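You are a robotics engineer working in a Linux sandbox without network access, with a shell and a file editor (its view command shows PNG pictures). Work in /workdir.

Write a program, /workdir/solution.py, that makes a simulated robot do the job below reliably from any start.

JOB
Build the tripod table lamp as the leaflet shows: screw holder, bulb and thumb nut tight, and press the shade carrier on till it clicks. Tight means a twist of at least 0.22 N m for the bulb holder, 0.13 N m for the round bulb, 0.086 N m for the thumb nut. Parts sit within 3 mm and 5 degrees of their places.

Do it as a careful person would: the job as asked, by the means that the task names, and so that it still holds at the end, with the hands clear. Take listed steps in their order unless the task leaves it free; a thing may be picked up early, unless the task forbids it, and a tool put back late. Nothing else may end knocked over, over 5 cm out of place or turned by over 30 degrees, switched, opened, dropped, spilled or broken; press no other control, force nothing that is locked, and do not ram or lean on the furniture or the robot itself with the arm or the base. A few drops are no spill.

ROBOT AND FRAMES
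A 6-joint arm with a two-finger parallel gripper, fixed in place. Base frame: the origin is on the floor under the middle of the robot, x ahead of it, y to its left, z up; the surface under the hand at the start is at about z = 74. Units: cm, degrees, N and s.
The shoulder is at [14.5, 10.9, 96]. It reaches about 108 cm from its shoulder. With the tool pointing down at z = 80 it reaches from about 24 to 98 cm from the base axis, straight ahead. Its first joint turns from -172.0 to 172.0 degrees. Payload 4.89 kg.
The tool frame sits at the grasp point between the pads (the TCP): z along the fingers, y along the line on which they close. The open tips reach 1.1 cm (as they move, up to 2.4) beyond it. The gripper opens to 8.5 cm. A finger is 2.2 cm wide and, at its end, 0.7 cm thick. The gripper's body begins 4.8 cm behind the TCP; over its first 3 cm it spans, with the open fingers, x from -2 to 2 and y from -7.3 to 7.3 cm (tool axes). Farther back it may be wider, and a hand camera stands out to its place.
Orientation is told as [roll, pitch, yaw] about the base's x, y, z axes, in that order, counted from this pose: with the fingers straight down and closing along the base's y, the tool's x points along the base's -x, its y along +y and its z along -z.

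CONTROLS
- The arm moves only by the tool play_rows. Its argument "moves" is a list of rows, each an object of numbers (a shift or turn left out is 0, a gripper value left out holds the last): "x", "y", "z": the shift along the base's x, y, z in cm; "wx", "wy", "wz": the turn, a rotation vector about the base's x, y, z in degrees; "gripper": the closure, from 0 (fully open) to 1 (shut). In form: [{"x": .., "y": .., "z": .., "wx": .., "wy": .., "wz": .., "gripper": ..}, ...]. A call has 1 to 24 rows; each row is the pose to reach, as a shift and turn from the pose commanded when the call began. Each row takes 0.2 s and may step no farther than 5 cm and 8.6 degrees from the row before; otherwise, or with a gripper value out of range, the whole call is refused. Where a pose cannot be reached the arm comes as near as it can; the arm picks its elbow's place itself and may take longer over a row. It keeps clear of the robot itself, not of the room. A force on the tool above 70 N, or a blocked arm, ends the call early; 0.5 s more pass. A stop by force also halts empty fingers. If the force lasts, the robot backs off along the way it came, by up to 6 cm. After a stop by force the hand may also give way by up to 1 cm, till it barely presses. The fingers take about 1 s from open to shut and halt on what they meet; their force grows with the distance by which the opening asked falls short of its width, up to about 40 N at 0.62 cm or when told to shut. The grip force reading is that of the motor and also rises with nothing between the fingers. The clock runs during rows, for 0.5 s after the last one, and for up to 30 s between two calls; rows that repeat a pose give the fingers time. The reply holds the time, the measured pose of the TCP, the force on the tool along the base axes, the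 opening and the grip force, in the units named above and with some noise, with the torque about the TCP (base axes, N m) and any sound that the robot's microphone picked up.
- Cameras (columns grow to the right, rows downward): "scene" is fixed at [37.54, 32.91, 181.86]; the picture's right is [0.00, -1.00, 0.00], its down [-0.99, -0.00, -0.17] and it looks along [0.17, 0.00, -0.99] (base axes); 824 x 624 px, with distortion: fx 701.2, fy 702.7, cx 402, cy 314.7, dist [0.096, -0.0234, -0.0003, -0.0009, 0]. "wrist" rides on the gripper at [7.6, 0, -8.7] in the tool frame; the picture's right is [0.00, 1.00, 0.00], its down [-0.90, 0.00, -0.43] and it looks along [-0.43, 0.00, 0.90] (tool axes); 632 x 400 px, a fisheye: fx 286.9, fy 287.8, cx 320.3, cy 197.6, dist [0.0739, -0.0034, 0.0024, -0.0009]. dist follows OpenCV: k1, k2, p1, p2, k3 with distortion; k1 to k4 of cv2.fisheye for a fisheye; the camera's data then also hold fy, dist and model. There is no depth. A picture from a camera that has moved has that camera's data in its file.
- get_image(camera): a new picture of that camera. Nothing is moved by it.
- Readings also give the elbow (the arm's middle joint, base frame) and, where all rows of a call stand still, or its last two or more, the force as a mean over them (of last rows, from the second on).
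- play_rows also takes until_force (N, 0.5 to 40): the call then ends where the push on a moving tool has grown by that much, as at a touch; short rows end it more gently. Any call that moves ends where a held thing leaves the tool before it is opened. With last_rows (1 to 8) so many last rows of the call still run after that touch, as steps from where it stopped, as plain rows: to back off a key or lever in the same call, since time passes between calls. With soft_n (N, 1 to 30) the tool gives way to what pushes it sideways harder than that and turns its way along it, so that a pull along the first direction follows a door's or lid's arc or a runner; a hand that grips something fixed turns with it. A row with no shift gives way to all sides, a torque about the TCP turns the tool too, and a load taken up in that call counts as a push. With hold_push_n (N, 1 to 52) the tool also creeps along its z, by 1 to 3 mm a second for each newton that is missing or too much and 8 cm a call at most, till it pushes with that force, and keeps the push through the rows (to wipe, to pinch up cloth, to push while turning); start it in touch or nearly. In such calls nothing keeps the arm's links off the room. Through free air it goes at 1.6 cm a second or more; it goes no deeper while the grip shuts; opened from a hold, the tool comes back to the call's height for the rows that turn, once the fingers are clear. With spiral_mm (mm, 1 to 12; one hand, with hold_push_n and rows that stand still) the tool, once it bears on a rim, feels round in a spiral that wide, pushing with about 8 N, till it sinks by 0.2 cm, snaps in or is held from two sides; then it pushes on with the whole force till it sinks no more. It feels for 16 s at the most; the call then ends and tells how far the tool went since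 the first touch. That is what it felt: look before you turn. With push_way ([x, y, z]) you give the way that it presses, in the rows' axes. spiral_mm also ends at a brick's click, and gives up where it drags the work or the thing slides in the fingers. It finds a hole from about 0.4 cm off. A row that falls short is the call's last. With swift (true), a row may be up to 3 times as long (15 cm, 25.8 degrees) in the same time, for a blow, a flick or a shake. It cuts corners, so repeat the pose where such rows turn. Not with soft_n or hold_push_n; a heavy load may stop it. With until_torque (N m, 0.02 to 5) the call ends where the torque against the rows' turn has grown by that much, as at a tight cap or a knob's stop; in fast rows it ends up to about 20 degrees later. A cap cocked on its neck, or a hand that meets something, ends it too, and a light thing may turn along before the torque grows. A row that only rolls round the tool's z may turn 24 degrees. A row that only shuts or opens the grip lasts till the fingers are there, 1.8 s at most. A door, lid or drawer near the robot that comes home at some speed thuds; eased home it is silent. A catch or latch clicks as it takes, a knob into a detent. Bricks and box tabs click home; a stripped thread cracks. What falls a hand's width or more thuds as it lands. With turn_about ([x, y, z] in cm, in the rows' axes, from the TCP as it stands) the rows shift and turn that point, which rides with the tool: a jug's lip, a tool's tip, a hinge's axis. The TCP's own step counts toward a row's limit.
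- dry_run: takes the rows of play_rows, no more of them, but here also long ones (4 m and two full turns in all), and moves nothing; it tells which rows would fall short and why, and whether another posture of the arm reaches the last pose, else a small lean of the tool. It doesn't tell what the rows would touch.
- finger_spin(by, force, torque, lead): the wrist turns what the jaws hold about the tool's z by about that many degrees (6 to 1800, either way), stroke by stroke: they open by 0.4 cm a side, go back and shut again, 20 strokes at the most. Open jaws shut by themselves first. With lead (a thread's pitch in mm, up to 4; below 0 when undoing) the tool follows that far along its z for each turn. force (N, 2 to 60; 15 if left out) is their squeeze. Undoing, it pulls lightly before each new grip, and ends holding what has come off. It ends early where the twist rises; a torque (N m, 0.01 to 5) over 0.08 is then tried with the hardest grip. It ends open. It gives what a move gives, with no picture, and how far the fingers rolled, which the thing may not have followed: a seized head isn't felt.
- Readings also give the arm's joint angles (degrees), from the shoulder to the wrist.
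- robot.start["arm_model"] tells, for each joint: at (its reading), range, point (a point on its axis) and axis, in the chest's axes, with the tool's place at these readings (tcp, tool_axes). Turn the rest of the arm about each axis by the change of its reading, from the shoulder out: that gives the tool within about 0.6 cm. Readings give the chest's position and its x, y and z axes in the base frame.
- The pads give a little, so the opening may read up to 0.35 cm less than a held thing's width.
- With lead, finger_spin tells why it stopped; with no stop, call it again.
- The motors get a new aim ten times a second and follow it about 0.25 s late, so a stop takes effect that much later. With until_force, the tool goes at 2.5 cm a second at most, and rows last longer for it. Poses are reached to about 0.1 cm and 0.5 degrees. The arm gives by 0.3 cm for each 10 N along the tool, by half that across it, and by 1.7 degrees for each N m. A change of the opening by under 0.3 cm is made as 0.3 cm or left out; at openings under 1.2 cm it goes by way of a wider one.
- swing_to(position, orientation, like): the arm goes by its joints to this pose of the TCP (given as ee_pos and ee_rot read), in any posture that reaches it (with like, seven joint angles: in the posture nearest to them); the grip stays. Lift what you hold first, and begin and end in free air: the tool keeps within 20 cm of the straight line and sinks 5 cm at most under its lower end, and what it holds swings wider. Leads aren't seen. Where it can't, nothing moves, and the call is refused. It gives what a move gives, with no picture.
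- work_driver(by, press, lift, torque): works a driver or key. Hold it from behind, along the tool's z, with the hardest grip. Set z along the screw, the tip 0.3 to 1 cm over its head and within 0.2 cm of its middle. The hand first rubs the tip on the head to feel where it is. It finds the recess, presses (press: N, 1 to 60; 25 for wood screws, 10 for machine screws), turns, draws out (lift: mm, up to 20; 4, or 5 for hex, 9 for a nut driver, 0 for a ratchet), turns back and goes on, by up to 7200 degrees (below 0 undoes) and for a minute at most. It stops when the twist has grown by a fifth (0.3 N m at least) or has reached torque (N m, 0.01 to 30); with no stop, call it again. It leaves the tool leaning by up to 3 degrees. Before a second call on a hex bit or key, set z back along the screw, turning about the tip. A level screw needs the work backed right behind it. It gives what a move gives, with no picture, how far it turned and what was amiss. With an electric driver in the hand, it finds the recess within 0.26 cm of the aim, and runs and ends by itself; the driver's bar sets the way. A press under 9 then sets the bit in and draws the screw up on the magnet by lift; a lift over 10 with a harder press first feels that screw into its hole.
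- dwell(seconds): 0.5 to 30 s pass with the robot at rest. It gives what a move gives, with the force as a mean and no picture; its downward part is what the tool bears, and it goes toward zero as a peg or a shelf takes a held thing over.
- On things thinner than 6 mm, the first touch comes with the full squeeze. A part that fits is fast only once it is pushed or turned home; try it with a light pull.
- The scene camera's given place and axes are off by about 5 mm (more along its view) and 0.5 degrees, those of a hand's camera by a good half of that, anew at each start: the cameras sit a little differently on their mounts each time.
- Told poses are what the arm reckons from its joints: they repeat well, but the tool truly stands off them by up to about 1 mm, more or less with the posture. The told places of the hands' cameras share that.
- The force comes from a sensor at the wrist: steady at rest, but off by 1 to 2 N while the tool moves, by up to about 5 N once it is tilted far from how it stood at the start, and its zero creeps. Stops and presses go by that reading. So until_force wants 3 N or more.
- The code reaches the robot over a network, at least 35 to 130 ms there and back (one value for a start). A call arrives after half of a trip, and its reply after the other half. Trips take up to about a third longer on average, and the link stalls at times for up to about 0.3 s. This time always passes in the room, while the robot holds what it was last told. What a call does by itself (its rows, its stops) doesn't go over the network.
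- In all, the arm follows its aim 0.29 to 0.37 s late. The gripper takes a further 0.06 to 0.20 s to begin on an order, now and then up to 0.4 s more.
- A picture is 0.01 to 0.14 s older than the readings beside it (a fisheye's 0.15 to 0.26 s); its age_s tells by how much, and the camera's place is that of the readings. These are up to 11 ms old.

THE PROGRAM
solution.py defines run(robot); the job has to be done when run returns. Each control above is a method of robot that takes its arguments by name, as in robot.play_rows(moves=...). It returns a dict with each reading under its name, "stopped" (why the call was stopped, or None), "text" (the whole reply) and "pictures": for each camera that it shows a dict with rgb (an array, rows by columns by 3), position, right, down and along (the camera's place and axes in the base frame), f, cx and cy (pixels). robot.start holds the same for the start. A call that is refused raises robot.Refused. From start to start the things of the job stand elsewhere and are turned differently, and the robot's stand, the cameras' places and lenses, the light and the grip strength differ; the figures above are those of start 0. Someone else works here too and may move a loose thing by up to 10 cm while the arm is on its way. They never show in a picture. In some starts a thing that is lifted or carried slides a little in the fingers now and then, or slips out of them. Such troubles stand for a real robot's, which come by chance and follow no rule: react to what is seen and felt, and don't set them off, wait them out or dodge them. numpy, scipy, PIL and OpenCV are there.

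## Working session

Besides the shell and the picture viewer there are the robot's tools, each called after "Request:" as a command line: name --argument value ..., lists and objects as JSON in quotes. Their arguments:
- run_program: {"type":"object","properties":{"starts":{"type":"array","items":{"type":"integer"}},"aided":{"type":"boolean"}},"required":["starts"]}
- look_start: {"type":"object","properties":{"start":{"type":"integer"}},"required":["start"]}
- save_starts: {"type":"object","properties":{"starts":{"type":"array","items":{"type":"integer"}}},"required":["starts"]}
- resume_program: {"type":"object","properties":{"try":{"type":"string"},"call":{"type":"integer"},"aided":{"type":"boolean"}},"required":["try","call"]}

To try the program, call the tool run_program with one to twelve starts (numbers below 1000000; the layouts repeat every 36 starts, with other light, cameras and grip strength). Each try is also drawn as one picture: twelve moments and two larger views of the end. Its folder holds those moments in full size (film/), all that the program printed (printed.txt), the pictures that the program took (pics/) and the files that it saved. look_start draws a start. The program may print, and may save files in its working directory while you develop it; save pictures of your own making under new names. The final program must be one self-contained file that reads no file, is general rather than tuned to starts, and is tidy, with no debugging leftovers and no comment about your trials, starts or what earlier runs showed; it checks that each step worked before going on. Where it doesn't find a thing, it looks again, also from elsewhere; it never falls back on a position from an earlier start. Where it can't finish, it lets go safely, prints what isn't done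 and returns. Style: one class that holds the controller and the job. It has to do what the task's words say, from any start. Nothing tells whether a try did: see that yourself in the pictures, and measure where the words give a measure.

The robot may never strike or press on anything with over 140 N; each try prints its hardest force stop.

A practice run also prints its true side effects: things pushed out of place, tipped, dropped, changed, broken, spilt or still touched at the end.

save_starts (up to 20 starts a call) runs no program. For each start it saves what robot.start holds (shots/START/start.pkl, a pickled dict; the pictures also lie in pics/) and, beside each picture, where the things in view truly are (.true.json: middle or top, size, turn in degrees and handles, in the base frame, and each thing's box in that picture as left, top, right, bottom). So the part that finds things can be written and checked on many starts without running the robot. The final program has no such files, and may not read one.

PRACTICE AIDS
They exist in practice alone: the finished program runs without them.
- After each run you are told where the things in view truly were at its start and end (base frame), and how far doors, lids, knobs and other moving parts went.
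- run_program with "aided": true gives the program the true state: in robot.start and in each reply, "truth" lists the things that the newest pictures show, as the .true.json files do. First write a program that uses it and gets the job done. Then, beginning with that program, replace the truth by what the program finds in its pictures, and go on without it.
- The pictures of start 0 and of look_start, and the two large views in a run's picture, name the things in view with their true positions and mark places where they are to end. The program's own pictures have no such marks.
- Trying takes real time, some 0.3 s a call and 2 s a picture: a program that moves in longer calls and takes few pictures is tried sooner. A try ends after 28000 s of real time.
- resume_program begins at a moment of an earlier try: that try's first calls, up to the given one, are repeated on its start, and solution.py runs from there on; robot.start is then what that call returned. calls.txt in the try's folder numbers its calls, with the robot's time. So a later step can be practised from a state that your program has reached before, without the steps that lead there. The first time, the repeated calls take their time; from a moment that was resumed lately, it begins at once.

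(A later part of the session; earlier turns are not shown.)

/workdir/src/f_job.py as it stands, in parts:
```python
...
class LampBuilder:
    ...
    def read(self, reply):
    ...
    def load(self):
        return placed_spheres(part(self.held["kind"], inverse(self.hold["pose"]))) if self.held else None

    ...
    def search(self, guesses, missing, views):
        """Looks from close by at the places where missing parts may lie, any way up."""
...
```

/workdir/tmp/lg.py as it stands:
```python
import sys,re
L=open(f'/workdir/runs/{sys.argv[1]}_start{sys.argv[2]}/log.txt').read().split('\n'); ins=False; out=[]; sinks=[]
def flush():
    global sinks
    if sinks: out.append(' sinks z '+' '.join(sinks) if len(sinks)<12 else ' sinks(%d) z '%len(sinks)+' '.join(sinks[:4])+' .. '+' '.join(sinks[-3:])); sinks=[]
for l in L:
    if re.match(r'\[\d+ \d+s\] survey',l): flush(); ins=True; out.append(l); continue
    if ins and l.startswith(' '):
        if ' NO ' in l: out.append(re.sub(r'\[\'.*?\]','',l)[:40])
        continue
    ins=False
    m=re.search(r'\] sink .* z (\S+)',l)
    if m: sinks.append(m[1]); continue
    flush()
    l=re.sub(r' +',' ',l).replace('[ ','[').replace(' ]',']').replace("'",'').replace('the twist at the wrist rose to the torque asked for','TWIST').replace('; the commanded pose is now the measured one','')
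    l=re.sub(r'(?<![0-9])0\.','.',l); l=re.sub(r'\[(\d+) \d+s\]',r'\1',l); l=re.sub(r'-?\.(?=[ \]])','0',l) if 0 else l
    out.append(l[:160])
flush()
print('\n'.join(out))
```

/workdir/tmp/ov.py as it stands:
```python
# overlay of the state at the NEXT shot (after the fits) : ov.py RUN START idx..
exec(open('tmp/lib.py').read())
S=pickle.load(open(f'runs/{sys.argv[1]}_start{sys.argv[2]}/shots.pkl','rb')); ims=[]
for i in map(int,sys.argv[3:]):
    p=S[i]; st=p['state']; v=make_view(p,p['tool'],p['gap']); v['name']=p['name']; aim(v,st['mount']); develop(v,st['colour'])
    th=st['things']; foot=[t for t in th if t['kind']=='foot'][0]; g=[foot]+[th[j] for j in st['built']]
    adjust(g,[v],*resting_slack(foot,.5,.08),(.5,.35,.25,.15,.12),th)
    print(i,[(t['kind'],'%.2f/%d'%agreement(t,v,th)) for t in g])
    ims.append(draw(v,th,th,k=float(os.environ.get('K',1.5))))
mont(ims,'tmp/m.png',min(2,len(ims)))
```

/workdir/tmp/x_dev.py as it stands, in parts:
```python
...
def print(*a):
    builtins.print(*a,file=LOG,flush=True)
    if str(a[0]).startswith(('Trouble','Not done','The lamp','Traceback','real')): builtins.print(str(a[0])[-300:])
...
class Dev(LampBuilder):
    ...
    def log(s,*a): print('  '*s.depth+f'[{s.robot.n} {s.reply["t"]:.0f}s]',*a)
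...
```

```bash
cd /workdir; for s in 23; do python3 tmp/lg.py 044 $s | grep -n -B14 -A3 "^Trouble" | cut -c1-170 | head -120; done
```

```text
3- 61 insert leg
4- 61 pick leg [73. 49. 75.] cost .00 q [18. 55. 84. 168. 61. 139.]
5- 67 refit leg [20] OK .92 moved [-.13 -.09 . -. -. .29] err [-.07 .06 .03] tilt 90.0/90
6- 74 held gap 1.18 F [1.4, -.7, -2.9]
7- 77 refit foot [21] OK .92 moved [-.01 . .01 . . -.02] err [-.04 .01 -.03] tilt .0/0 yaw .1
8- 77 hold leg 21 .74 -> .82 (91) in tool [-.1 .02 .14 .45 1.95 .35] err [-.11 . .06] tilt 22.4/157
9- sinks z 76.74 76.53 76.60 76.49
10- 96 stand_up corner [-.01 .02 1.16] pivot -.0 F [.4 -1.55 -.2]
11- sinks z 75.07
12- 102 refit leg [22] OK .68 moved [.28 .14 .04 -.64 -.19 1.96] err [.31 .2 .01] tilt .7/180
13-102 fit_leg
14- 102 insert leg
15- 102 pick leg [62. 59. 75.] cost .30 q [32. 53. 82. 161. 73. 149.]
16- 107 refit leg [23] OK .94 moved [-.1 -.01 . . . .43] err [-.03 .01 .03] tilt 90.0/90
17:Trouble: the leg isnt between the fingers.
18-[115 244s] survey
19-170 fit_leg
20- 170 insert leg
--
33- 214 refit foot [44] OK .56 moved [.09 .01 .05 . . 1.68] err [-.01 -.02 -.01] tilt .0/0 yaw -.2
34- 221 held gap .96 F [.3, .1, -12.9]
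35- 228 refit foot [45] OK .48 moved [-.13 .08 .05 . . -2.12] err [-.04 .02 -.02] tilt .0/0 yaw -15.0
36- 228 insert leg
37- 228 pick leg [53. 56. 75.] cost .30 q [44. 59. 54. 88. 106. -29.]
38- 233 refit leg [46] OK .89 moved [-.01 .03 . . -. .2] err [-.07 .07 .03] tilt 90.0/90
39- 240 held gap 1.18 F [-1.0, -.2, 2.1]
40- 244 refit foot [47] OK .73 moved [-.03 -.02 -.04 . . 15.55] err [-.07 -. -.05] tilt .0/0 yaw .5
41- 244 hold leg 47 .68 -> .71 (79) in tool [-.02 .02 .05 .08 -.05 -.08] err [-.14 -.01 -.03] tilt 159.3/21
42- sinks z 76.69 76.48 76.55 76.52
43- 259 stand_up corner [-.39 .02 1.24] pivot -1.4 F [.08 1.12 4.4]
44- sinks z 76.45 76.56 76.59 76.55
45- 274 stand_up corner [-.9 .04 1.26] pivot -8.0 F [-.91 .42 3.3]
46- sinks z 76.47 76.69 76.63
47:Trouble: the leg doesnt go on.
48-[288 580s] survey
49-330 fit_leg
50- 330 relay leg
--
155- 687 refit foot [89] OK .64 moved [-.11 -.17 .08 . . -.25] err [-.19 -.14 .04] tilt .0/0 yaw -.7
156- 687 hold carrier 89 .49 -> .79 (313) in tool [-.06 .06 -.03 .56 -.29 -.21] err [-.12 -.04 .01] tilt .3/0
157- 693 refit foot [90] OK .72 moved [-.01 .03 -.04 . . 2.97] err [-.19 -.11 .] tilt .0/0 yaw 2.3
158- 693 hold carrier 90 .80 -> .82 (290) in tool [. .01 -.06 .32 .36 .13] err [-.16 -.06 .07] tilt .6/1
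159- sinks z 90.39
160- 703 refit carrier [91] OK .82 moved [.1 .09 . 1.2 -2.27 -.41] err [-.13 -.05 -.02] tilt 2.6/2
161- 703 press carrier
162- [715] play_rows {heard: snap} gap 1.04
163-716 fit shade
164- 716 insert shade
165- 716 pick shade [29. 94. 74.] cost .60 q [68. 64. 41. 129. 91. 3.]
166- 720 refit shade [92] OK .74 moved [.01 -.11 . . . -2.18] err [-.09 .06 -.01] tilt .0/0
167- 725 held gap 2.26 F [.8, -.5, -2.6]
168- 729 refit foot [93] NO .39 moved [. . . . . .] err [-.19 -.11 .] tilt .0/0 yaw 2.3
169:Trouble: the carrier isnt where it was.
170-[729 1481s] survey
171-765 fit shade
172- 765 insert shade
173- [766] play_rows {stopped: stopped in row 16: the held thing left the tool, heard: thud} gap .0
174- 766 short, left [-.03 .01 -.09 -. . -.1] q [42.1 23.7 67.3 110.8 76. -33.8] F [.9, -.2, -1.3] T [.02, .09, .09] t: 1548.2
175-ee_pos: [47.77, 63.59, 115.46]
176-ee_rot: [.0, -24.0, 78.3]
177-wrist_force: [.9, -.2, -1.3]
178-ft_torque: [.02, .09, .09]
179-finger_gap: .0
180-grip_force: 27.6
181-joint angles: [42.1, 23.7, .0, 67.3, 
182:Trouble: the shade slipped out of the fingers.
183-[766 1548s] survey
184-  [806 1622s] refit foot  NO 0.18 moved 
185:Trouble: the foot wasnt found again.
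186-[806 1622s] survey
187-  [839 1681s] refit foot  NO 0.22 moved 
188:Trouble: the foot wasnt found again.
189-[839 1681s] survey
190-  [881 1762s] refit foot  NO 0.22 moved 
191:Trouble: the foot wasnt found again.
192-[881 1762s] survey
193-  [917 1828s] refit foot  NO 0.25 moved 
194:Trouble: the foot wasnt found again.
195-[917 1828s] survey
196-  [956 1904s] refit foot  NO 0.19 moved 
197:Trouble: the foot wasnt found again.
198-956 withdraw
199-Not done: shade, nut.
200-real 862 s cpu 86 s mem 397 MB
```

View /workdir/runs/044_start23/film.png

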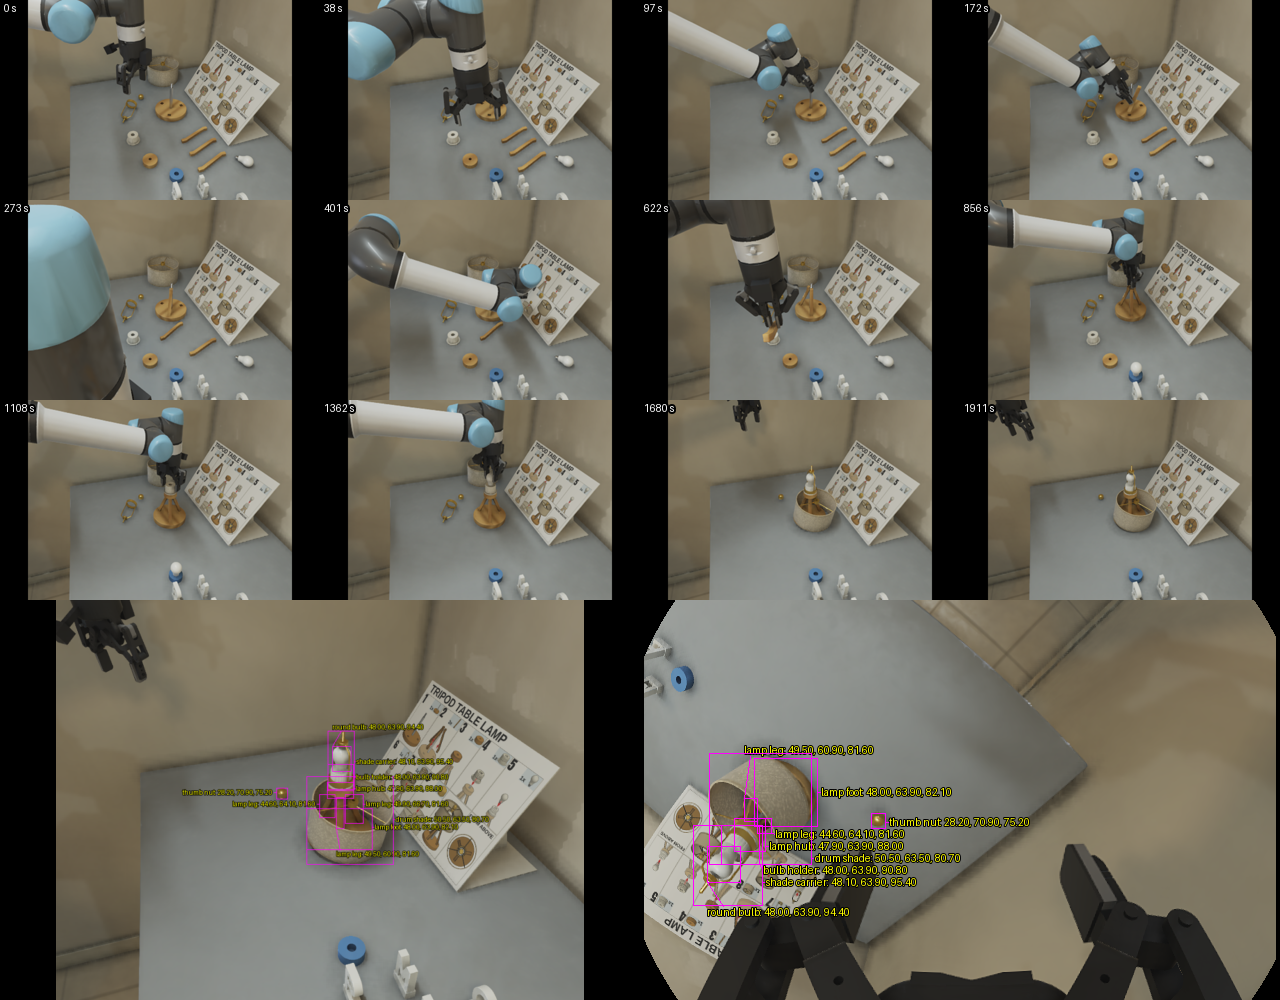

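```bash
cd /workdir && for s in 28 1; do python3 tmp/lg.py 044 $s | grep -B3 "^Trouble: the carrier" | cut -c1-150; done; python3 tmp/lg.py 044 23 | sed -n 19,60p | cut -c1-150; python3 tmp/ov.py 044 23 93 45 47 23
```

```text
 439 insert carrier
 439 pick carrier [21. 66. 77.] cost .00 q [57. 38. 98. 135. 74. 85.]
 444 refit carrier [47] NO .09 moved [. . . . . .] err [.47 1.02 .92] tilt 90.6/101
Trouble: the carrier isnt where it was.
 535 insert carrier
 535 pick carrier [17. 64. 77.] cost .17 q [79. 38. 103. 144. 112. -141.]
 540 refit carrier [66] NO .03 moved [. . . . . .] err [1.87 -3.16 -.02] tilt 101.3/101
Trouble: the carrier isnt where it was.
170 fit_leg
 170 insert leg
 170 pick leg [68. 54. 75.] cost .30 q [27. 54. 80. 158. 71. 144.]
 176 refit leg [41] OK .93 moved [-.07 -.1 . -. -. .22] err [-.07 .04 .03] tilt 90.0/90
 183 held gap 1.18 F [.9, -.7, -2.0]
 188 refit foot [42] OK .74 moved [-.09 -.06 -.08 . . -1.51] err [-.1 -.03 -.06] tilt .0/0 yaw -1.8
 188 hold leg 42 .42 -> .76 (78) in tool [-.08 .09 .05 .24 -.36 -.24] err [-.18 .05 -.03] tilt 20.6/159
 sinks z 76.70 76.51 76.52 76.42
 205 stand_up corner [.25 -.08 1.14] pivot 1.8 F [-1.62 2.94 -.1]
 sinks z 75.04
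 211 refit leg [43] OK .77 moved [-.05 -.03 . .51 -.4 .52] err [-.08 -.09 -.06] tilt .6/180
211 fit_leg
 211 carry_foot 1.3
 211 pick foot [46. 68. 74.] cost .00 q [50. 46. 60. 105. 90. -56.]
 214 refit foot [44] OK .56 moved [.09 .01 .05 . . 1.68] err [-.01 -.02 -.01] tilt .0/0 yaw -.2
 221 held gap .96 F [.3, .1, -12.9]
 228 refit foot [45] OK .48 moved [-.13 .08 .05 . . -2.12] err [-.04 .02 -.02] tilt .0/0 yaw -15.0
 228 insert leg
 228 pick leg [53. 56. 75.] cost .30 q [44. 59. 54. 88. 106. -29.]
 233 refit leg [46] OK .89 moved [-.01 .03 . . -. .2] err [-.07 .07 .03] tilt 90.0/90
 240 held gap 1.18 F [-1.0, -.2, 2.1]
 244 refit foot [47] OK .73 moved [-.03 -.02 -.04 . . 15.55] err [-.07 -. -.05] tilt .0/0 yaw .5
 244 hold leg 47 .68 -> .71 (79) in tool [-.02 .02 .05 .08 -.05 -.08] err [-.14 -.01 -.03] tilt 159.3/21
 sinks z 76.69 76.48 76.55 76.52
 259 stand_up corner [-.39 .02 1.24] pivot -1.4 F [.08 1.12 4.4]
 sinks z 76.45 76.56 76.59 76.55
 274 stand_up corner [-.9 .04 1.26] pivot -8.0 F [-.91 .42 3.3]
 sinks z 76.47 76.69 76.63
Trouble: the leg doesnt go on.
[288 580s] survey
330 fit_leg
 330 relay leg
 330 set_down
 333 hold leg 62 .57 -> .95 (80) in tool [. .07 -.01 -.1 .39 .08] err [-.14 .08 -.06] tilt 89.3/90
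 339 refit leg [63] OK .91 moved [-.02 -.05 . . -. .32] err [-.09 .03 .03] tilt 90.0/90
 339 insert leg
 339 pick leg [53. 56. 75.] cost .30 q [44. 59. 55. 88. 106. -30.]
 342 refit leg [64] OK .94 moved [-. .03 . -. . -.01] err [-.1 .05 .03] tilt 90.0/90
 349 held gap 1.18 F [-.8, -.3, 1.9]
 353 refit foot [65] OK .73 moved [-.08 -.2 .08 . . -.38] err [-.04 -.02 -.08] tilt .0/0 yaw -1.2
 353 hold leg 65 .61 -> .68 (79) in tool [.03 .04 .07 .05 -.21 -.02] err [-.09 .05 .] tilt 158.8/22
 sinks z 76.66 76.44 76.49 76.31
93 [('foot', '0.08/33'), ('leg', '0.00/0'), ('leg', '0.00/0'), ('leg', '0.00/0'), ('hub', '0.00/0'), ('holder', '0.00/0'), ('bulb', '0.69/30'), ('carrier', '0.41/145')]
45 [('foot', '0.89/267'), ('leg', '0.02/136'), ('leg', '0.02/97')]
47 [('foot', '0.88/280'), ('leg', '0.70/25'), ('leg', '0.47/147')]
23 [('foot', '0.92/308'), ('leg', '0.25/95')]
```

View /workdir/tmp/m.png

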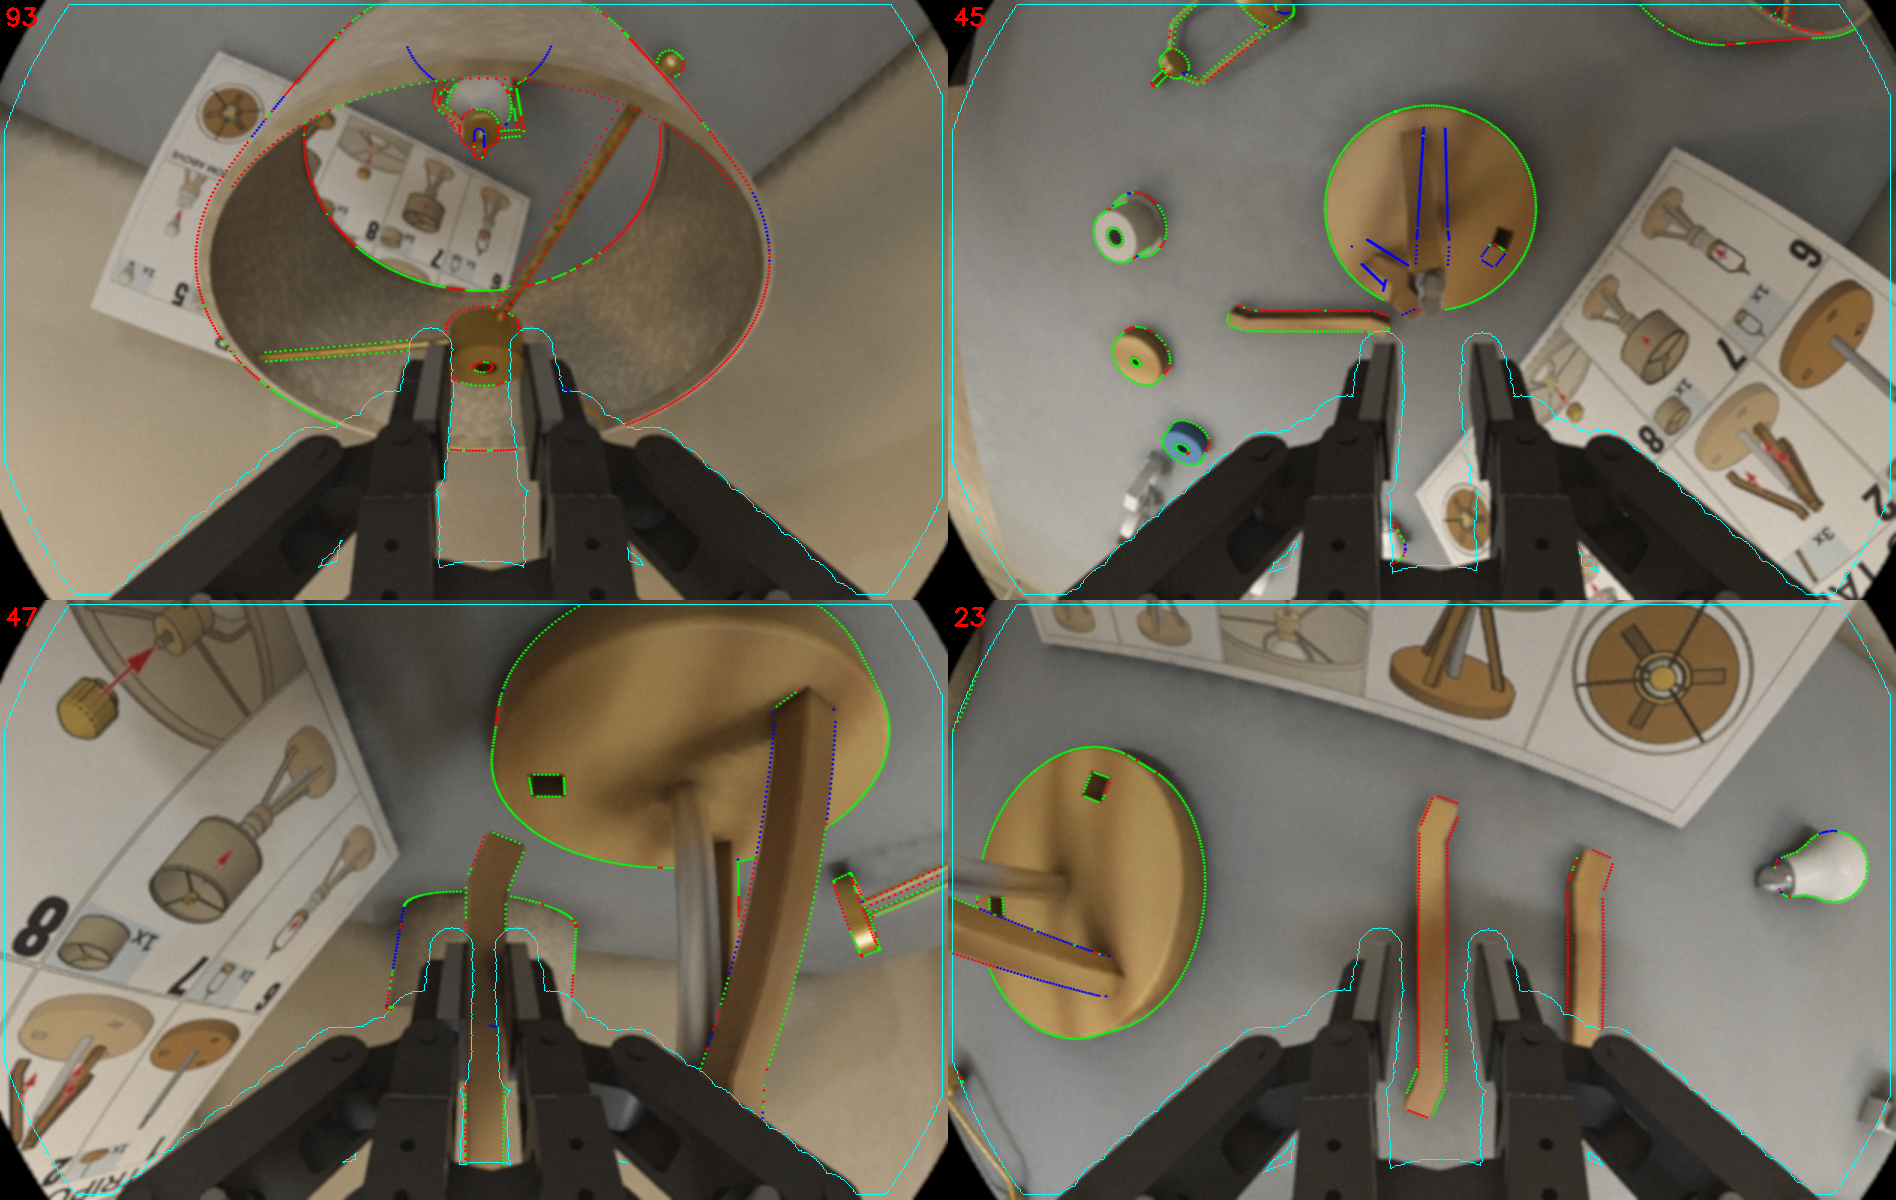

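```bash
cd /workdir && grep -n "sink\|stand_up" runs/044_start23/log.txt | sed -n 13,30p | cut -c1-140; echo; sed -n '/\[107 /,/Trouble/p' runs/044_start23/log.txt | cut -c1-200; echo; python3 tmp/lg.py 044 3 | grep -B12 "^Trouble" | cut -c1-210; grep -h "stand_up" runs/044_*/log.txt | sed 's/.*corner//' | cut -c1-40 | paste - - - | column -t -s$'\t'
```

```text
85:    [248 514s] sink 1.97 of 3.00 True z 76.69 calls 3 F [1.5, 1.0, 1.3]
86:    [253 522s] sink 0.60 of 1.20 True z 76.48 calls 2 F [1.8, 1.0, 0.9]
87:    [256 527s] sink 0.47 of 0.90 True z 76.55 calls 2 F [0.8, -0.4, 0.4]
88:    [258 530s] sink 0.11 of 1.33 True z 76.52 calls 2 F [0.5, -0.3, 0.4]
89:    [259 532s] stand_up corner [-0.39  0.02  1.24] pivot -1.4 F [0.08 1.12 4.4 ]
90:    [261 536s] sink -0.01 of 1.60 True z 76.45 calls 2 F [2.2, 1.0, 0.8]
91:    [268 547s] sink 0.54 of 1.20 True z 76.56 calls 2 F [1.0, 1.5, 1.8]
92:    [271 552s] sink 0.62 of 0.90 True z 76.59 calls 2 F [0.7, -0.4, 0.8]
93:    [273 555s] sink 0.18 of 1.33 True z 76.55 calls 2 F [-0.2, -1.3, 1.9]
94:    [274 557s] stand_up corner [-0.9   0.04  1.26] pivot -8.0 F [-0.91  0.42  3.3 ]
95:    [276 561s] sink 0.00 of 1.60 True z 76.47 calls 2 F [1.6, 1.6, 0.8]
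96:    [281 570s] sink 0.36 of 1.20 True z 76.69 calls 2 F [1.4, 1.4, 1.7]
97:    [287 578s] sink 0.49 of 1.20 True z 76.63 calls 2 F [1.7, 1.6, 1.3]
131:    [359 713s] sink 1.90 of 3.00 True z 76.66 calls 3 F [1.4, 1.1, 1.5]
132:    [365 722s] sink 0.57 of 1.20 True z 76.44 calls 2 F [1.4, 1.3, 1.6]
133:    [368 726s] sink 0.33 of 0.90 True z 76.49 calls 2 F [0.6, -0.7, 0.3]
134:    [371 732s] sink 0.66 of 1.33 True z 76.31 calls 3 F [1.7, -0.6, -0.1]
135:    [372 734s] stand_up corner [ 0.11 -0.06  1.05] pivot 0.0 F [-1.35  1.8  -0.1 ]

    [107 231s] refit leg ['23'] OK 0.94 moved [-0.1  -0.01  0.    0.    0.    0.43] err [-0.03  0.01  0.03] tilt 90.0/90
Trouble: the leg isn't between the fingers.

 142 carry_foot 1.3
 142 pick foot [41. 62. 74.] cost .00 q [50. 35. 79. 114. 90. -50.]
 145 refit foot [27] OK .58 moved [.03 -.07 .02 . . -.26] err [-.1 -.06 .01] tilt .0/0 yaw -.5
 150 held gap .97 F [.4, -.7, -12.5]
 155 short, left [-.06 .09 1.26 . . .] q [49.9 31.9 75.1 107.1 89.8 50.5] F [1.0, -.7, -.1] T [.09, .14, -.01] t: 320.9
ee_pos: [40.76, 62.22, 96.41]
ee_rot: [.2, .1, -.5]
wrist_force: [1.0, -.7, -.1]
ft_torque: [.09, .14, -.01]
finger_gap: 2.32
grip_force: .0
joint angles: [49.9, 31.9, .0, 75.1, 107
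Trouble: a move ended short (out of reach).
--
 195 pick leg [75. 53. 75.] cost .30 q [23. 59. 68. 147. 67. 134.]
 201 refit leg [41] OK .95 moved [-.05 -.09 . -. . .14] err [-.11 -.01 .03] tilt 90.0/90
 208 held gap 1.2 F [.2, .3, -.6]
 212 refit foot [42] OK .64 moved [-.07 .01 -.16 -. . 14.69] err [-.13 . -.08] tilt .2/0 yaw -1.4
 212 hold leg 42 .44 -> .90 (75) in tool [.02 .09 .07 .03 .87 -.04] err [.12 -.19 .12] tilt 21.4/156
 sinks z 76.71 76.45 76.50 76.44
 230 stand_up corner [-.11 -.11 1.16] pivot -.0 F [.11 -1.87 7.3]
 sinks z 76.40 76.59 76.65 76.62
 245 stand_up corner [-.92 -.02 1.33] pivot -8.4 F [.67 .55 1.6]
 sinks z 76.49 76.65 76.58 76.57 76.57
 266 stand_up corner [-.62 -.03 1.29] pivot -4.5 F [-.81 -.29 1.5]
 sinks z 76.42
Trouble: the leg doesnt go on.
--
 455 insert hub
 455 pick hub [46. 44. 74.] cost .00 q [35. 34. 108. 142. 90. -5.]
 459 refit hub [71] OK .91 moved [.01 .03 . . . .] err [-.04 .06 .] tilt .0/0
 464 held gap 5.68 F [.5, .2, -.3]
 468 refit foot [72] OK .54 moved [.05 -.01 .02 . . -.99] err [-.08 .02 -.03] tilt .0/0 yaw .4
 468 hold hub 72 .55 -> .77 (118) in tool [. .09 -.07 -. -.07 -.] err [-.06 .02 .03] tilt .3/0
 sinks z 87.06
 482 refit hub [73] OK .53 moved [-.02 .04 .04 .41 .23 -.] err [-.1 .05 .] tilt .5/0
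482 fit holder
 482 insert holder
 482 pick holder [56. 47. 74.] cost .00 q [33. 41. 91. 132. 90. -27.]
 486 refit holder [74] OK .81 moved [-.03 . . . . .] err [-.1 .05 -.02] tilt .0/0
Trouble: the holder isnt between the fingers.
--
 731 pick shade [30. 96. 74.] cost .60 q [69. 69. 30. 123. 94. 9.]
 735 refit shade [102] OK .82 moved [-.03 -.09 . . . .16] err [-.08 -.02 -.01] tilt .0/0
 742 held gap 2.23 F [.6, -.2, -1.6]
 [743] play_rows {stopped: stopped in row 17: the held thing left the tool, heard: thud} gap .0
 743 short, left [-4.41 -25.7 -1.69 8.7 8.32 56.9] q [57.6 30.4 50.5 92.7 84.6 -35.2] F [.9, .7, -.1] T [-.07, .08, .04] t: 1542.5
ee_pos: [32.87, 71.68, 117.27]
ee_rot: [-2.5, -12.7, 93.7]
wrist_force: [.9, .7, -.1]
ft_torque: [-.07, .08, .04]
finger_gap: .0
grip_force: 24.7
joint angles: [57.6, 30.4, .0, 50.5,
Trouble: the shade slipped out of the fingers.bash: column: command not found
```

```bash
cd /workdir && cat > tmp/tr.py <<'E'
# truth history of a kind: tr.py RUN START name
import pickle,sys,numpy as np
S=pickle.load(open(f'runs/{sys.argv[1]}_start{sys.argv[2]}/shots.pkl','rb')); last=[]
for p in S:
    for u in p['truth']:
        if sys.argv[3] in u['name'] and not any(np.linalg.norm(np.array(u['centre'])-c)<.25 for c in last):
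            last.append(u['centre']); print(p['name'],p['call'],u['centre'],u['yaw'],u['tilt'])
E
python3 tmp/tr.py 044 23 leg | head -8; python3 tmp/tr.py 044 28 carrier | head -4;  python3 tmp/tr.py 044 1 carrier | head -4; python3 tmp/lg.py 044 1 | grep -B5 -A3 "^Trouble: a move" | cut -c1-200; python3 tmp/lg.py 044 33 | tail -42 | cut -c1-170
```

```text
0 3 [62.4, 58.5, 74.7] -45.0 90
0 3 [67.9, 53.7, 74.7] -45.0 90
0 3 [73.2, 48.4, 74.7] -45.0 90
21 77 [50.4, 62.9, 86.2] 105.0 157
22 102 [47.5, 65.1, 81.6] 108.0 180
24 121 [53.0, 56.0, 74.7] -35.0 90
42 188 [49.6, 74.3, 86.5] -135.0 159
43 211 [48.8, 70.9, 81.6] -131.0 180
0 3 [26.0, 62.5, 76.7] 61.0 90
22 100 [26.5, 63.2, 76.7] 55.0 90
27 157 [25.5, 61.6, 75.8] 52.0 101
66 514 [38.0, 57.3, 105.3] 160.0 0
0 3 [12.6, 60.0, 75.8] -53.0 101
66 540 [10.7, 63.2, 75.8] 0.0 101
86 614 [60.1, 54.2, 105.2] 142.0 0
87 621 [60.1, 54.1, 99.5] 142.0 0
wrist_force: [-.6, -.6, .0]
ft_torque: [.06, -.06, .0]
finger_gap: 2.33
grip_force: .1
joint angles: [55.5, 46.3, .0, 50.6, 9
Trouble: a move ended short (out of reach).
[180 359s] survey
223 fit_leg
 223 insert leg
 186 held gap 1.22 F [2.3, 1.4, -.1]
 191 refit foot [31] OK .64 moved [. -.01 -.02 . . 15.65] err [-.12 -.04 -.12] tilt .0/0 yaw .9
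 191 hold leg 31 .47 -> .70 (68) in tool [. .08 .01 .01 -.26 -.07] err [-.09 -.03 -.01] tilt 21.0/158
 sinks z 76.67 76.44 76.54 76.52
 208 stand_up corner [-.34 -.02 1.3] pivot -.8 F [.66 -1.01 4.9]
 sinks z 74.99
 214 refit leg [32] OK .58 moved [.01 -.04 .03 .56 .08 -2.28] err [-.11 .02 -.1] tilt .6/180
214 choose_site
 214 insert bulb
 214 pick bulb [47. 64. 75.] cost .00 q [36. 43. 99. 156. 65. 120.]
 220 refit bulb [33] OK .96 moved [.09 -.08 -.2 -2.69 -.41 -.48] err [-.02 -.05 -.05] tilt 71.7/73
 227 held gap 3.68 F [2.0, 1.0, -.4]
 232 refit stand [34] OK .83 moved [-.07 -.01 . . . .] err [-.12 .04 .] tilt .0/0
 232 hold bulb 34 .23 -> .71 (81) in tool [-.15 -.21 -.03 1.86 -.37 -1.25] err [.07 .05 .04] tilt 2.2/3
 sinks z 76.06
 241 refit stand [35] OK .79 moved [-.03 -.01 . . . .] err [-.15 .03 .] tilt .0/0
 241 tip rise -.06 35 .77 -> .79 (81) moved [.05 -.06 -.] err [.01 -.04 .05] tilt 1.2/2
 sinks z 74.51
 251 refit bulb [36] OK .81 moved [-.13 -.07 .08 .17 .08 .] err [.02 .06 .03] tilt .2/0
 251 relay carrier
 251 pick carrier [41. 86. 77.] cost .67 q [55. 75. 28. 110. 67. -73.]
 256 refit carrier [37] OK .75 moved [.38 .12 .13 -5.62 5.99 -.1] err [.02 -.04 -.02] tilt 101.6/101
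Trouble: the carrier doesnt lie as it seemed.
[256 500s] survey
299 choose_site
 299 relay carrier
 299 clear_round carrier
Trouble: the carrier cant be reached.
[299 578s] survey
Trouble: row 2 steps farther than a row can; nothing moved.
[345 684s] survey
Trouble: row 1 steps farther than a row can; nothing moved.
[391 788s] survey
Trouble: row 2 steps farther than a row can; nothing moved.
[437 894s] survey
Trouble: row 1 steps farther than a row can; nothing moved.
[484 1001s] survey
Trouble: row 1 steps farther than a row can; nothing moved.
530 withdraw
Not done: placing the foot, hub, holder, bulb, carrier, shade, nut.
real 559 s cpu 149 s mem 358 MB
```

```bash
cd /workdir && for s in 12 23 28 1 3 20 22; do echo "== $s"; python3 tmp/lg.py 044 $s | grep -E "pick shade|hold shade|shade slipped|left the tool|refit shade" | cut -c1-140; done; grep -h "stand_up" runs/044_*/log.txt | sed 's/.*corner//; s/pivot.*//' | paste - - - - -; sed -n '150,157p' runs/044_start3/calls.txt | cut -c1-330
```

```text
== 12
 527 pick shade [34. 85. 74.] cost .00 q [63. 67. 27. 94. 90. 20.]
 531 refit shade [55] OK .84 moved [. .04 . . . -.07] err [.02 -.08 -.01] tilt .0/0
 [539] play_rows {stopped: stopped in row 8: the held thing left the tool, heard: thud} gap .0
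Trouble: the shade slipped out of the fingers.
 583 pick shade [39. 75. 75.] cost .00 q [60. 56. 45. 98. 98. 12.]
 588 refit shade [70] OK .89 moved [-.01 -. .06 -.06 .07 -.01] err [.05 -.11 .01] tilt 8.5/8
 599 hold shade 71 .70 -> .94 (681) in tool [-.01 -.08 -.01 .14 -. -.05] err [.07 -.1 .05] tilt .3/0
 606 hold shade 72 .94 -> .94 (683) in tool [-. . . .04 .01 .] err [.01 -.08 -.02] tilt .7/0
 619 refit shade [73] OK .92 moved [-. -.06 .06 -.09 .14 -.14] err [-.02 -.08 -.07] tilt .2/0
 631 refit shade [75] OK .92 moved [.02 -.05 . -.1 .14 .32] err [-.05 -.09 -.09] tilt .2/0
 640 refit shade [76] OK .91 moved [-. -.02 . -.1 .09 -.13] err [-.01 -.09 -.06] tilt .2/0
== 23
 716 pick shade [29. 94. 74.] cost .60 q [68. 64. 41. 129. 91. 3.]
 720 refit shade [92] OK .74 moved [.01 -.11 . . . -2.18] err [-.09 .06 -.01] tilt .0/0
 [766] play_rows {stopped: stopped in row 16: the held thing left the tool, heard: thud} gap .0
Trouble: the shade slipped out of the fingers.
== 28
 547 pick shade [31. 90. 74.] cost .40 q [65. 63. 39. 117. 85. -17.]
 551 refit shade [69] OK .77 moved [-.05 -.1 . . . -.55] err [-.02 .03 -.01] tilt .0/0
 562 hold shade 70 .65 -> .78 (795) in tool [.05 . -.1 .22 .19 -.3] err [-.02 .08 .1] tilt .4/1
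 569 hold shade 71 .76 -> .86 (800) in tool [.04 -.04 .02 .17 .12 -.05] err [-.01 .02 .02] tilt .2/0
 583 refit shade [72] OK .81 moved [.02 .06 .04 .23 -.08 .06] err [.01 .07 .02] tilt .7/1
 595 refit shade [74] OK .90 moved [. .02 . .12 -.1 .1] err [. .07 .05] tilt .6/1
 604 refit shade [75] OK .91 moved [. . . -.04 -.04 .07] err [.02 .08 .05] tilt .6/1
== 1
 647 pick shade [22. 93. 74.] cost .40 q [71. 64. 37. 117. 88. -7.]
 651 refit shade [89] OK .64 moved [. -.19 . . . .18] err [-.04 .05 -.01] tilt .0/0
 663 hold shade 90 .48 -> .75 (837) in tool [.08 .13 -.17 -.13 -.35 .9] err [-.06 .01 .13] tilt .7/1
 670 hold shade 91 .75 -> .79 (835) in tool [-.03 -.02 -.02 -.04 -.08 .25] err [-.04 -.03 .11] tilt .3/0
 682 refit shade [92] OK .75 moved [-.01 -.09 -.02 .13 -.06 4.45] err [-.1 -.08 .07] tilt .4/0
 696 refit shade [94] OK .84 moved [.02 -.04 . .13 -.05 6.06] err [-.09 -.05 .13] tilt .4/0
 705 refit shade [95] OK .92 moved [-. -.01 -. -. -.02 2.72] err [-.07 -.05 .11] tilt .4/0
== 3
 731 pick shade [30. 96. 74.] cost .60 q [69. 69. 30. 123. 94. 9.]
 735 refit shade [102] OK .82 moved [-.03 -.09 . . . .16] err [-.08 -.02 -.01] tilt .0/0
 [743] play_rows {stopped: stopped in row 17: the held thing left the tool, heard: thud} gap .0
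Trouble: the shade slipped out of the fingers.
 792 pick shade [34. 72. 74.] cost .00 q [59. 45. 68. 113. 90. -22.]
 796 refit shade [119] OK .79 moved [-.02 -.02 . . . -.] err [-.05 -.01 -.01] tilt .0/0
 807 hold shade 120 .74 -> .95 (729) in tool [.08 .03 -.09 .06 .26 .06] err [-.08 -.01 .08] tilt .2/0
 814 hold shade 121 .92 -> .95 (726) in tool [-.02 -. -.01 .07 -.01 .11] err [-.06 .04 .09] tilt .4/0
 828 refit shade [122] OK .94 moved [-.06 -.03 -.01 .1 .07 -.63] err [-.13 .05 .06] tilt 1.1/1
 861 refit shade [127] OK .93 moved [-.02 -.01 . .15 -.01 -.34] err [-.13 .03 .06] tilt 1.0/1
 870 refit shade [128] OK .94 moved [-. -. . .18 .05 -.16] err [-.12 .02 .06] tilt .9/1
== 20
 510 pick shade [32. 92. 74.] cost .40 q [67. 68. 29. 113. 92. 8.]
 514 refit shade [54] OK .84 moved [.03 .05 . . . .39] err [.12 .01 -.01] tilt .0/0
 525 hold shade 55 .66 -> .84 (772) in tool [.04 -.07 -.06 .01 .03 .15] err [.06 .01 .09] tilt .2/0
 532 hold shade 56 .83 -> .83 (773) in tool [.01 -.01 . .02 -.02 .07] err [.02 .03 .07] tilt .7/1
 548 refit shade [57] OK .83 moved [-.04 -.04 .12 -.09 .25 -.1] err [.11 . -.01] tilt .7/1
 562 refit shade [59] OK .93 moved [-.09 .01 -. -.22 .31 .11] err [.07 .01 .02] tilt .6/1
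 571 refit shade [60] OK .93 moved [-.01 -. -. -.06 .04 .05] err [.07 .01 .02] tilt .5/1
== 22
 583 pick shade [6. 85. 74.] cost .00 q [81. 56. 47. 103. 90. 3.]
 587 refit shade [63] OK .59 moved [.11 -.11 . . . 1.01] err [.25 -.16 -.01] tilt .0/0
 [595] play_rows {stopped: stopped in row 5: the held thing left the tool} gap .0
Trouble: the shade slipped out of the fingers.
 650 pick shade [7. 81. 74.] cost .00 q [80. 51. 57. 108. 90. 7.]
 655 refit shade [82] OK .88 moved [-.02 -.02 .05 -.15 .08 -.04] err [.18 -.13 .21] tilt .4/0
 [661] play_rows {stopped: stopped in row 8: the held thing left the tool, heard: thud} gap .0
Trouble: the shade slipped out of the fingers.
 734 pick shade [7. 71. 74.] cost .00 q [78. 38. 82. 119. 90. -11.]
 739 refit shade [106] OK .65 moved [.02 -.02 . . . -.06] err [.22 -.12 -.01] tilt .0/0
 748 hold shade 107 .54 -> .96 (707) in tool [-.05 -.11 -.18 .08 .11 -.1] err [.05 -.16 .13] tilt .5/0
 755 hold shade 108 .89 -> .94 (708) in tool [-.02 .02 -.02 .02 .07 .04] err [.1 -.11 .12] tilt .2/0
 766 refit shade [109] OK .94 moved [-.01 -.08 -.12 -.1 -.15 .21] err [.12 -.14 .16] tilt .2/0
 822 refit shade [125] OK .92 moved [.01 -.02 -. -.08 -.12 -.03] err [.13 -.12 .11] tilt .2/0
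 831 refit shade [126] OK .94 moved [-. -.02 . -.09 .03 .05] err [.13 -.1 .15] tilt .3/0
 [0.08 0.   1.01] 	 [-0.11 -0.06  1.08] 	 [ 0.13 -0.07  1.15] 	 [ 0.05 -0.08  1.08] 	 [-0.08 -0.01  1.12] 
 [ 0.16 -0.07  1.  ] 	 [ 0.08 -0.03  1.11] 	 [ 0.04 -0.    1.07] 	 [ 0.03 -0.01  1.03] 	 [-0.   -0.04  1.07] 
 [-0.38  0.03  1.08] 	 [0.19 0.02 1.08] 	 [-0.02 -0.01  1.07] 	 [ 0.15 -0.01  1.  ] 	 [-0.01  0.02  1.16] 
 [ 0.25 -0.08  1.14] 	 [-0.39  0.02  1.24] 	 [-0.9   0.04  1.26] 	 [ 0.11 -0.06  1.05] 	 [-0.05  0.01  1.12] 
 [0.04 0.   1.07] 	 [ 0.17 -0.05  0.97] 	 [-0.02  0.    1.03] 	 [0.06 0.02 1.06] 	 [-0.11 -0.11  1.16] 
 [-0.92 -0.02  1.33] 	 [-0.62 -0.03  1.29] 	 [ 0.04 -0.03  1.04] 	 [ 0.08 -0.01  1.05] 	 [ 0.02 -0.03  1.16] 
 [-0.34 -0.02  1.3 ] 				
150 309.2 s play_rows
151 313.1 s play_rows
152 314.7 s play_rows
153 316.0 s play_rows
154 318.8 s play_rows
155 320.9 s play_rows
156 324.5 s play_rows
157 326.4 s play_rows
```

```bash
cd /workdir && python3 tmp/lg.py 044 22 | sed -n '/fit shade/,$p' | grep -v "^ee_\|^wrist_\|^ft_\|^finger_\|^grip_\|^joint\|twist\|finger_spin" | cut -c1-170 | head -50; grep -n -A14 "\[299 578s\] survey" runs/044_start33/log.txt | cut -c1-150 | head -24; sed -n '343,347p' runs/044_start33/calls.txt | cut -c1-400
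```

```text
583 fit shade
 583 insert shade
 583 pick shade [6. 85. 74.] cost .00 q [81. 56. 47. 103. 90. 3.]
 587 refit shade [63] OK .59 moved [.11 -.11 . . . 1.01] err [.25 -.16 -.01] tilt .0/0
 594 held gap 2.23 F [-.3, -.2, -1.4]
 [595] play_rows {stopped: stopped in row 5: the held thing left the tool} gap .0
 595 short, left [29.8 -30.58 13.58 -.03 .14 -48.05] q [79.9 41.7 50.8 92.6 90.1 .5] F [-.6, .0, -.7] T [-.02, -.07, -.01] t: 1241.4
Trouble: the shade slipped out of the fingers.
[595 1241s] survey
650 fit shade
 650 insert shade
 650 pick shade [7. 81. 74.] cost .00 q [80. 51. 57. 108. 90. 7.]
 655 refit shade [82] OK .88 moved [-.02 -.02 .05 -.15 .08 -.04] err [.18 -.13 .21] tilt .4/0
 660 held gap 2.23 F [-.1, -.4, -1.5]
 [661] play_rows {stopped: stopped in row 8: the held thing left the tool, heard: thud} gap .0
 661 short, left [29.02 -21.3 5.42 .05 -.43 -42.03] q [77.8 26.3 63.5 89.5 89.7 4.6] F [-.2, .4, -.8] T [-.07, -.03, -.02] t: 1409.0
Trouble: the shade slipped out of the fingers.
[661 1409s] survey
  [704 1494s] refit nut  NO 0.21 moved [
734 fit shade
 734 insert shade
 734 pick shade [7. 71. 74.] cost .00 q [78. 38. 82. 119. 90. -11.]
 739 refit shade [106] OK .65 moved [.02 -.02 . . . -.06] err [.22 -.12 -.01] tilt .0/0
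 744 held gap 2.41 F [-.6, -.4, -1.6]
 748 refit foot [107] OK .50 moved [.03 -.01 .07 . . -.76] err [.1 -.19 .25] tilt .0/0 yaw -.4
 748 refit carrier [107] OK .59 moved [.01 .01 . .05 .26 .66] err [.04 -.19 .23] tilt .3/1
 748 hold shade 107 .54 -> .96 (707) in tool [-.05 -.11 -.18 .08 .11 -.1] err [.05 -.16 .13] tilt .5/0
 755 refit foot [108] OK .54 moved [-. .02 .07 . . -.57] err [.1 -.17 .32] tilt .0/0 yaw -1.0
 755 refit carrier [108] OK .63 moved [.01 . -. .03 .09 .28] err [.05 -.17 .3] tilt .4/1
 755 hold shade 108 .89 -> .94 (708) in tool [-.02 .02 -.02 .02 .07 .04] err [.1 -.11 .12] tilt .2/0
 sinks z 90.14
 766 refit shade [109] OK .94 moved [-.01 -.08 -.12 -.1 -.15 .21] err [.12 -.14 .16] tilt .2/0
766 fit nut
Trouble: the nut wasnt found.
[766 1661s] survey
809 fit nut
 809 insert nut
 809 pick nut [14. 72. 74.] cost .00 q [73. 46. 83. 129. 90. -7.]
 813 refit nut [124] OK .82 moved [.05 .17 . . . .] err [.18 -.08 .] tilt .0/0
 818 held gap 2.61 F [-.5, -.2, -1.2]
 822 refit foot [125] OK .76 moved [.02 .01 -.02 . . -.2] err [.08 -.2 .15] tilt .0/0 yaw -.8
 822 refit shade [125] OK .92 moved [.01 -.02 -. -.08 -.12 -.03] err [.13 -.12 .11] tilt .2/0
 822 hold nut 125 .29 -> .70 (35) in tool [-.09 -.07 -.06 . .01 -.] err [.15 -.1 .08] tilt .7/1
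 sinks z 101.42
 831 refit foot [126] OK .79 moved [-. .03 .04 . . -.05] err [.08 -.17 .19] tilt .0/0 yaw -.8
 831 refit shade [126] OK .94 moved [-. -.02 . -.09 .03 .05] err [.13 -.1 .15] tilt .3/0
 831 tip rise .12 126 .55 -> .61 (33) moved [-.04 -.05 .13] err [.09 -.12 .13] tilt .1/0
 sinks z 101.36
 839 centre [.01 -.01 .22 .32 -.4 .]
 839 screw nut
110:[299 578s] survey
111-  [341 658s] refit foot ['64', '63', '62', '65', '53'] OK 0.49 moved [ 0.02  0.12 -0.04  0.    0.   -1.69] err [-0.04  0.15 -0.19] tilt 0.0/0 yaw 
112-  [341 658s] refit shade ['64', '65', '52', '62', '56'] OK 0.61 moved [-0.02  0.    0.    0.    0.    0.55] err [-0.09  0.05 -0.01] tilt 0.0/0
113-  [341 658s] refit hub ['61', '62', '63', '52', '53'] OK 0.72 moved [-0.05  0.02  0.    0.    0.    0.  ] err [-0.07  0.06  0.  ] tilt 0.0/0
114-  [341 658s] refit holder ['64', '63', '52', '62', '53'] OK 0.67 moved [ 0. -0.  0.  0.  0.  0.] err [-0.05 -0.01 -0.02] tilt 0.0/0
115-  [341 658s] refit stand ['62', '61', '60', '53', '52'] OK 0.78 moved [0.04 0.05 0.   0.   0.   0.  ] 
116-  [341 658s] refit bulb ['62', '61', '60', '53', '52'] OK 0.81 moved [-0.01  0.01  0.    0.    0.    0.  ] err [-0.03  0.01 -0.05] tilt 0.0/0
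117-  [341 658s] refit nut ['63', '64', '52', '65', '62'] OK 0.62 moved [-0.02 -0.01  0.    0.    0.    0.  ] err [-0.04 -0.    0.  ] tilt 0.0/0
118-  [341 658s] search
119-Trouble: row 2 steps farther than a row can; nothing moved.
120-[345 684s] survey
121-  [387 761s] refit foot ['78', '77', '67', '80', '75'] OK 0.48 moved [-0.03 -0.11  0.03  0.    0.    1.61] err [-0.06  0.04 -0.16] tilt 0.0/0 yaw 
122-  [387 761s] refit shade ['78', '79', '80', '77', '68'] OK 0.69 moved [-0.   -0.02  0.    0.    0.   -0.66] err [-0.09  0.03 -0.01] tilt 0.0/0
123-  [387 761s] refit hub ['77', '76', '67', '68', '75'] OK 0.71 moved [ 0.05 -0.02  0.    0.    0.    0.  ] err [-0.02  0.03  0.  ] tilt 0.0/0
124-  [387 761s] refit holder ['78', '77', '67', '68', '69'] OK 0.68 moved [-0.03 -0.02  0.    0.    0.    0.  ] err [-0.08 -0.02 -0.02] tilt 0.0/0
343 684.1 s dwell
344 684.2 s get_image
345 689.0 s play_rows
346 690.0 s dwell
347 690.1 s get_image
```

```bash
cd /workdir && for d in runs/03[5-9]_* runs/04[0-4]_*; do [ -f $d/log.txt ] && python3 - $d <<'E'
import sys,re
L=open(sys.argv[1]+'/log.txt').read().split('\n'); out=[]
for l in L:
    m=re.search(r'\] pick (\w+)',l)
    if m: out.append(m[1][:3])
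    m=re.search(r'held gap (\S+)',l)
    if m and out[-1]=='sha': out[-1]+=m[1]
    m=re.search(r'row (\d+): the held thing left',l)
    if m: out[-1]+='!!r'+m[1]
    elif 'slipped' in l and '!!' not in out[-1]: out[-1]+='!!'
if len(out)>1: print(sys.argv[1][5:],' '.join(out))
E
done
```

```text
035_start0 leg leg foo foo leg bul nut foo hub hol bul car sha2.37 nut
035_start7 leg leg foo foo leg bul car foo hub hol bul car sha2.4 nut
036_start10 leg foo leg leg foo leg bul foo hub hol bul car!!!!r10!!r10
036_start24 leg foo leg foo leg bul bul foo hub hol bul
037_start10 leg foo leg leg foo leg bul foo hub hol bul car car!!r12 car sha2.33 nut
037_start11 leg leg leg foo leg bul bul foo hub hol bul car sha2.3 nut
037_start15 leg leg foo leg bul foo hub hol bul car sha sha2.4 nut
037_start28 leg leg foo leg leg leg leg leg
038_start28 foo leg
039_start10 foo leg
040_start12 foo leg leg
040_start23 leg leg foo leg!!r6 leg leg foo leg bul bul foo hub hol!!r5
040_start24 leg leg foo leg bul bul foo hub hol bul car sha2.24 nut
040_start28 leg leg foo leg bul hub
040_start33 leg!!r5 leg leg!!r21 foo leg
040_start34 leg foo leg foo leg!!r5 leg!!r5 foo leg hub hol bul car sha2.39 nut
044_start1 leg leg foo leg bul nut foo hub hol bul car car sha2.4 nut
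044_start12 leg foo leg foo leg bul foo hub hol bul car sha2.39!!r8 sha2.39 nut
044_start20 leg leg foo leg bul foo hub hol bul car sha2.36 nut
044_start22 leg leg leg foo leg hol bul nut foo hub hol bul car sha2.23!!r5 sha2.23!!r8 sha2.41 nut
044_start23 leg leg leg foo leg leg bul bul foo hub hol bul car sha2.26!!r16
044_start28 leg leg foo leg bul hub hol bul car car sha2.39 nut
044_start3 leg leg foo leg leg bul foo hub hol hol bul car sha2.23!!r17 sha2.23 nut nut
044_start33 leg foo leg foo leg bul car
```

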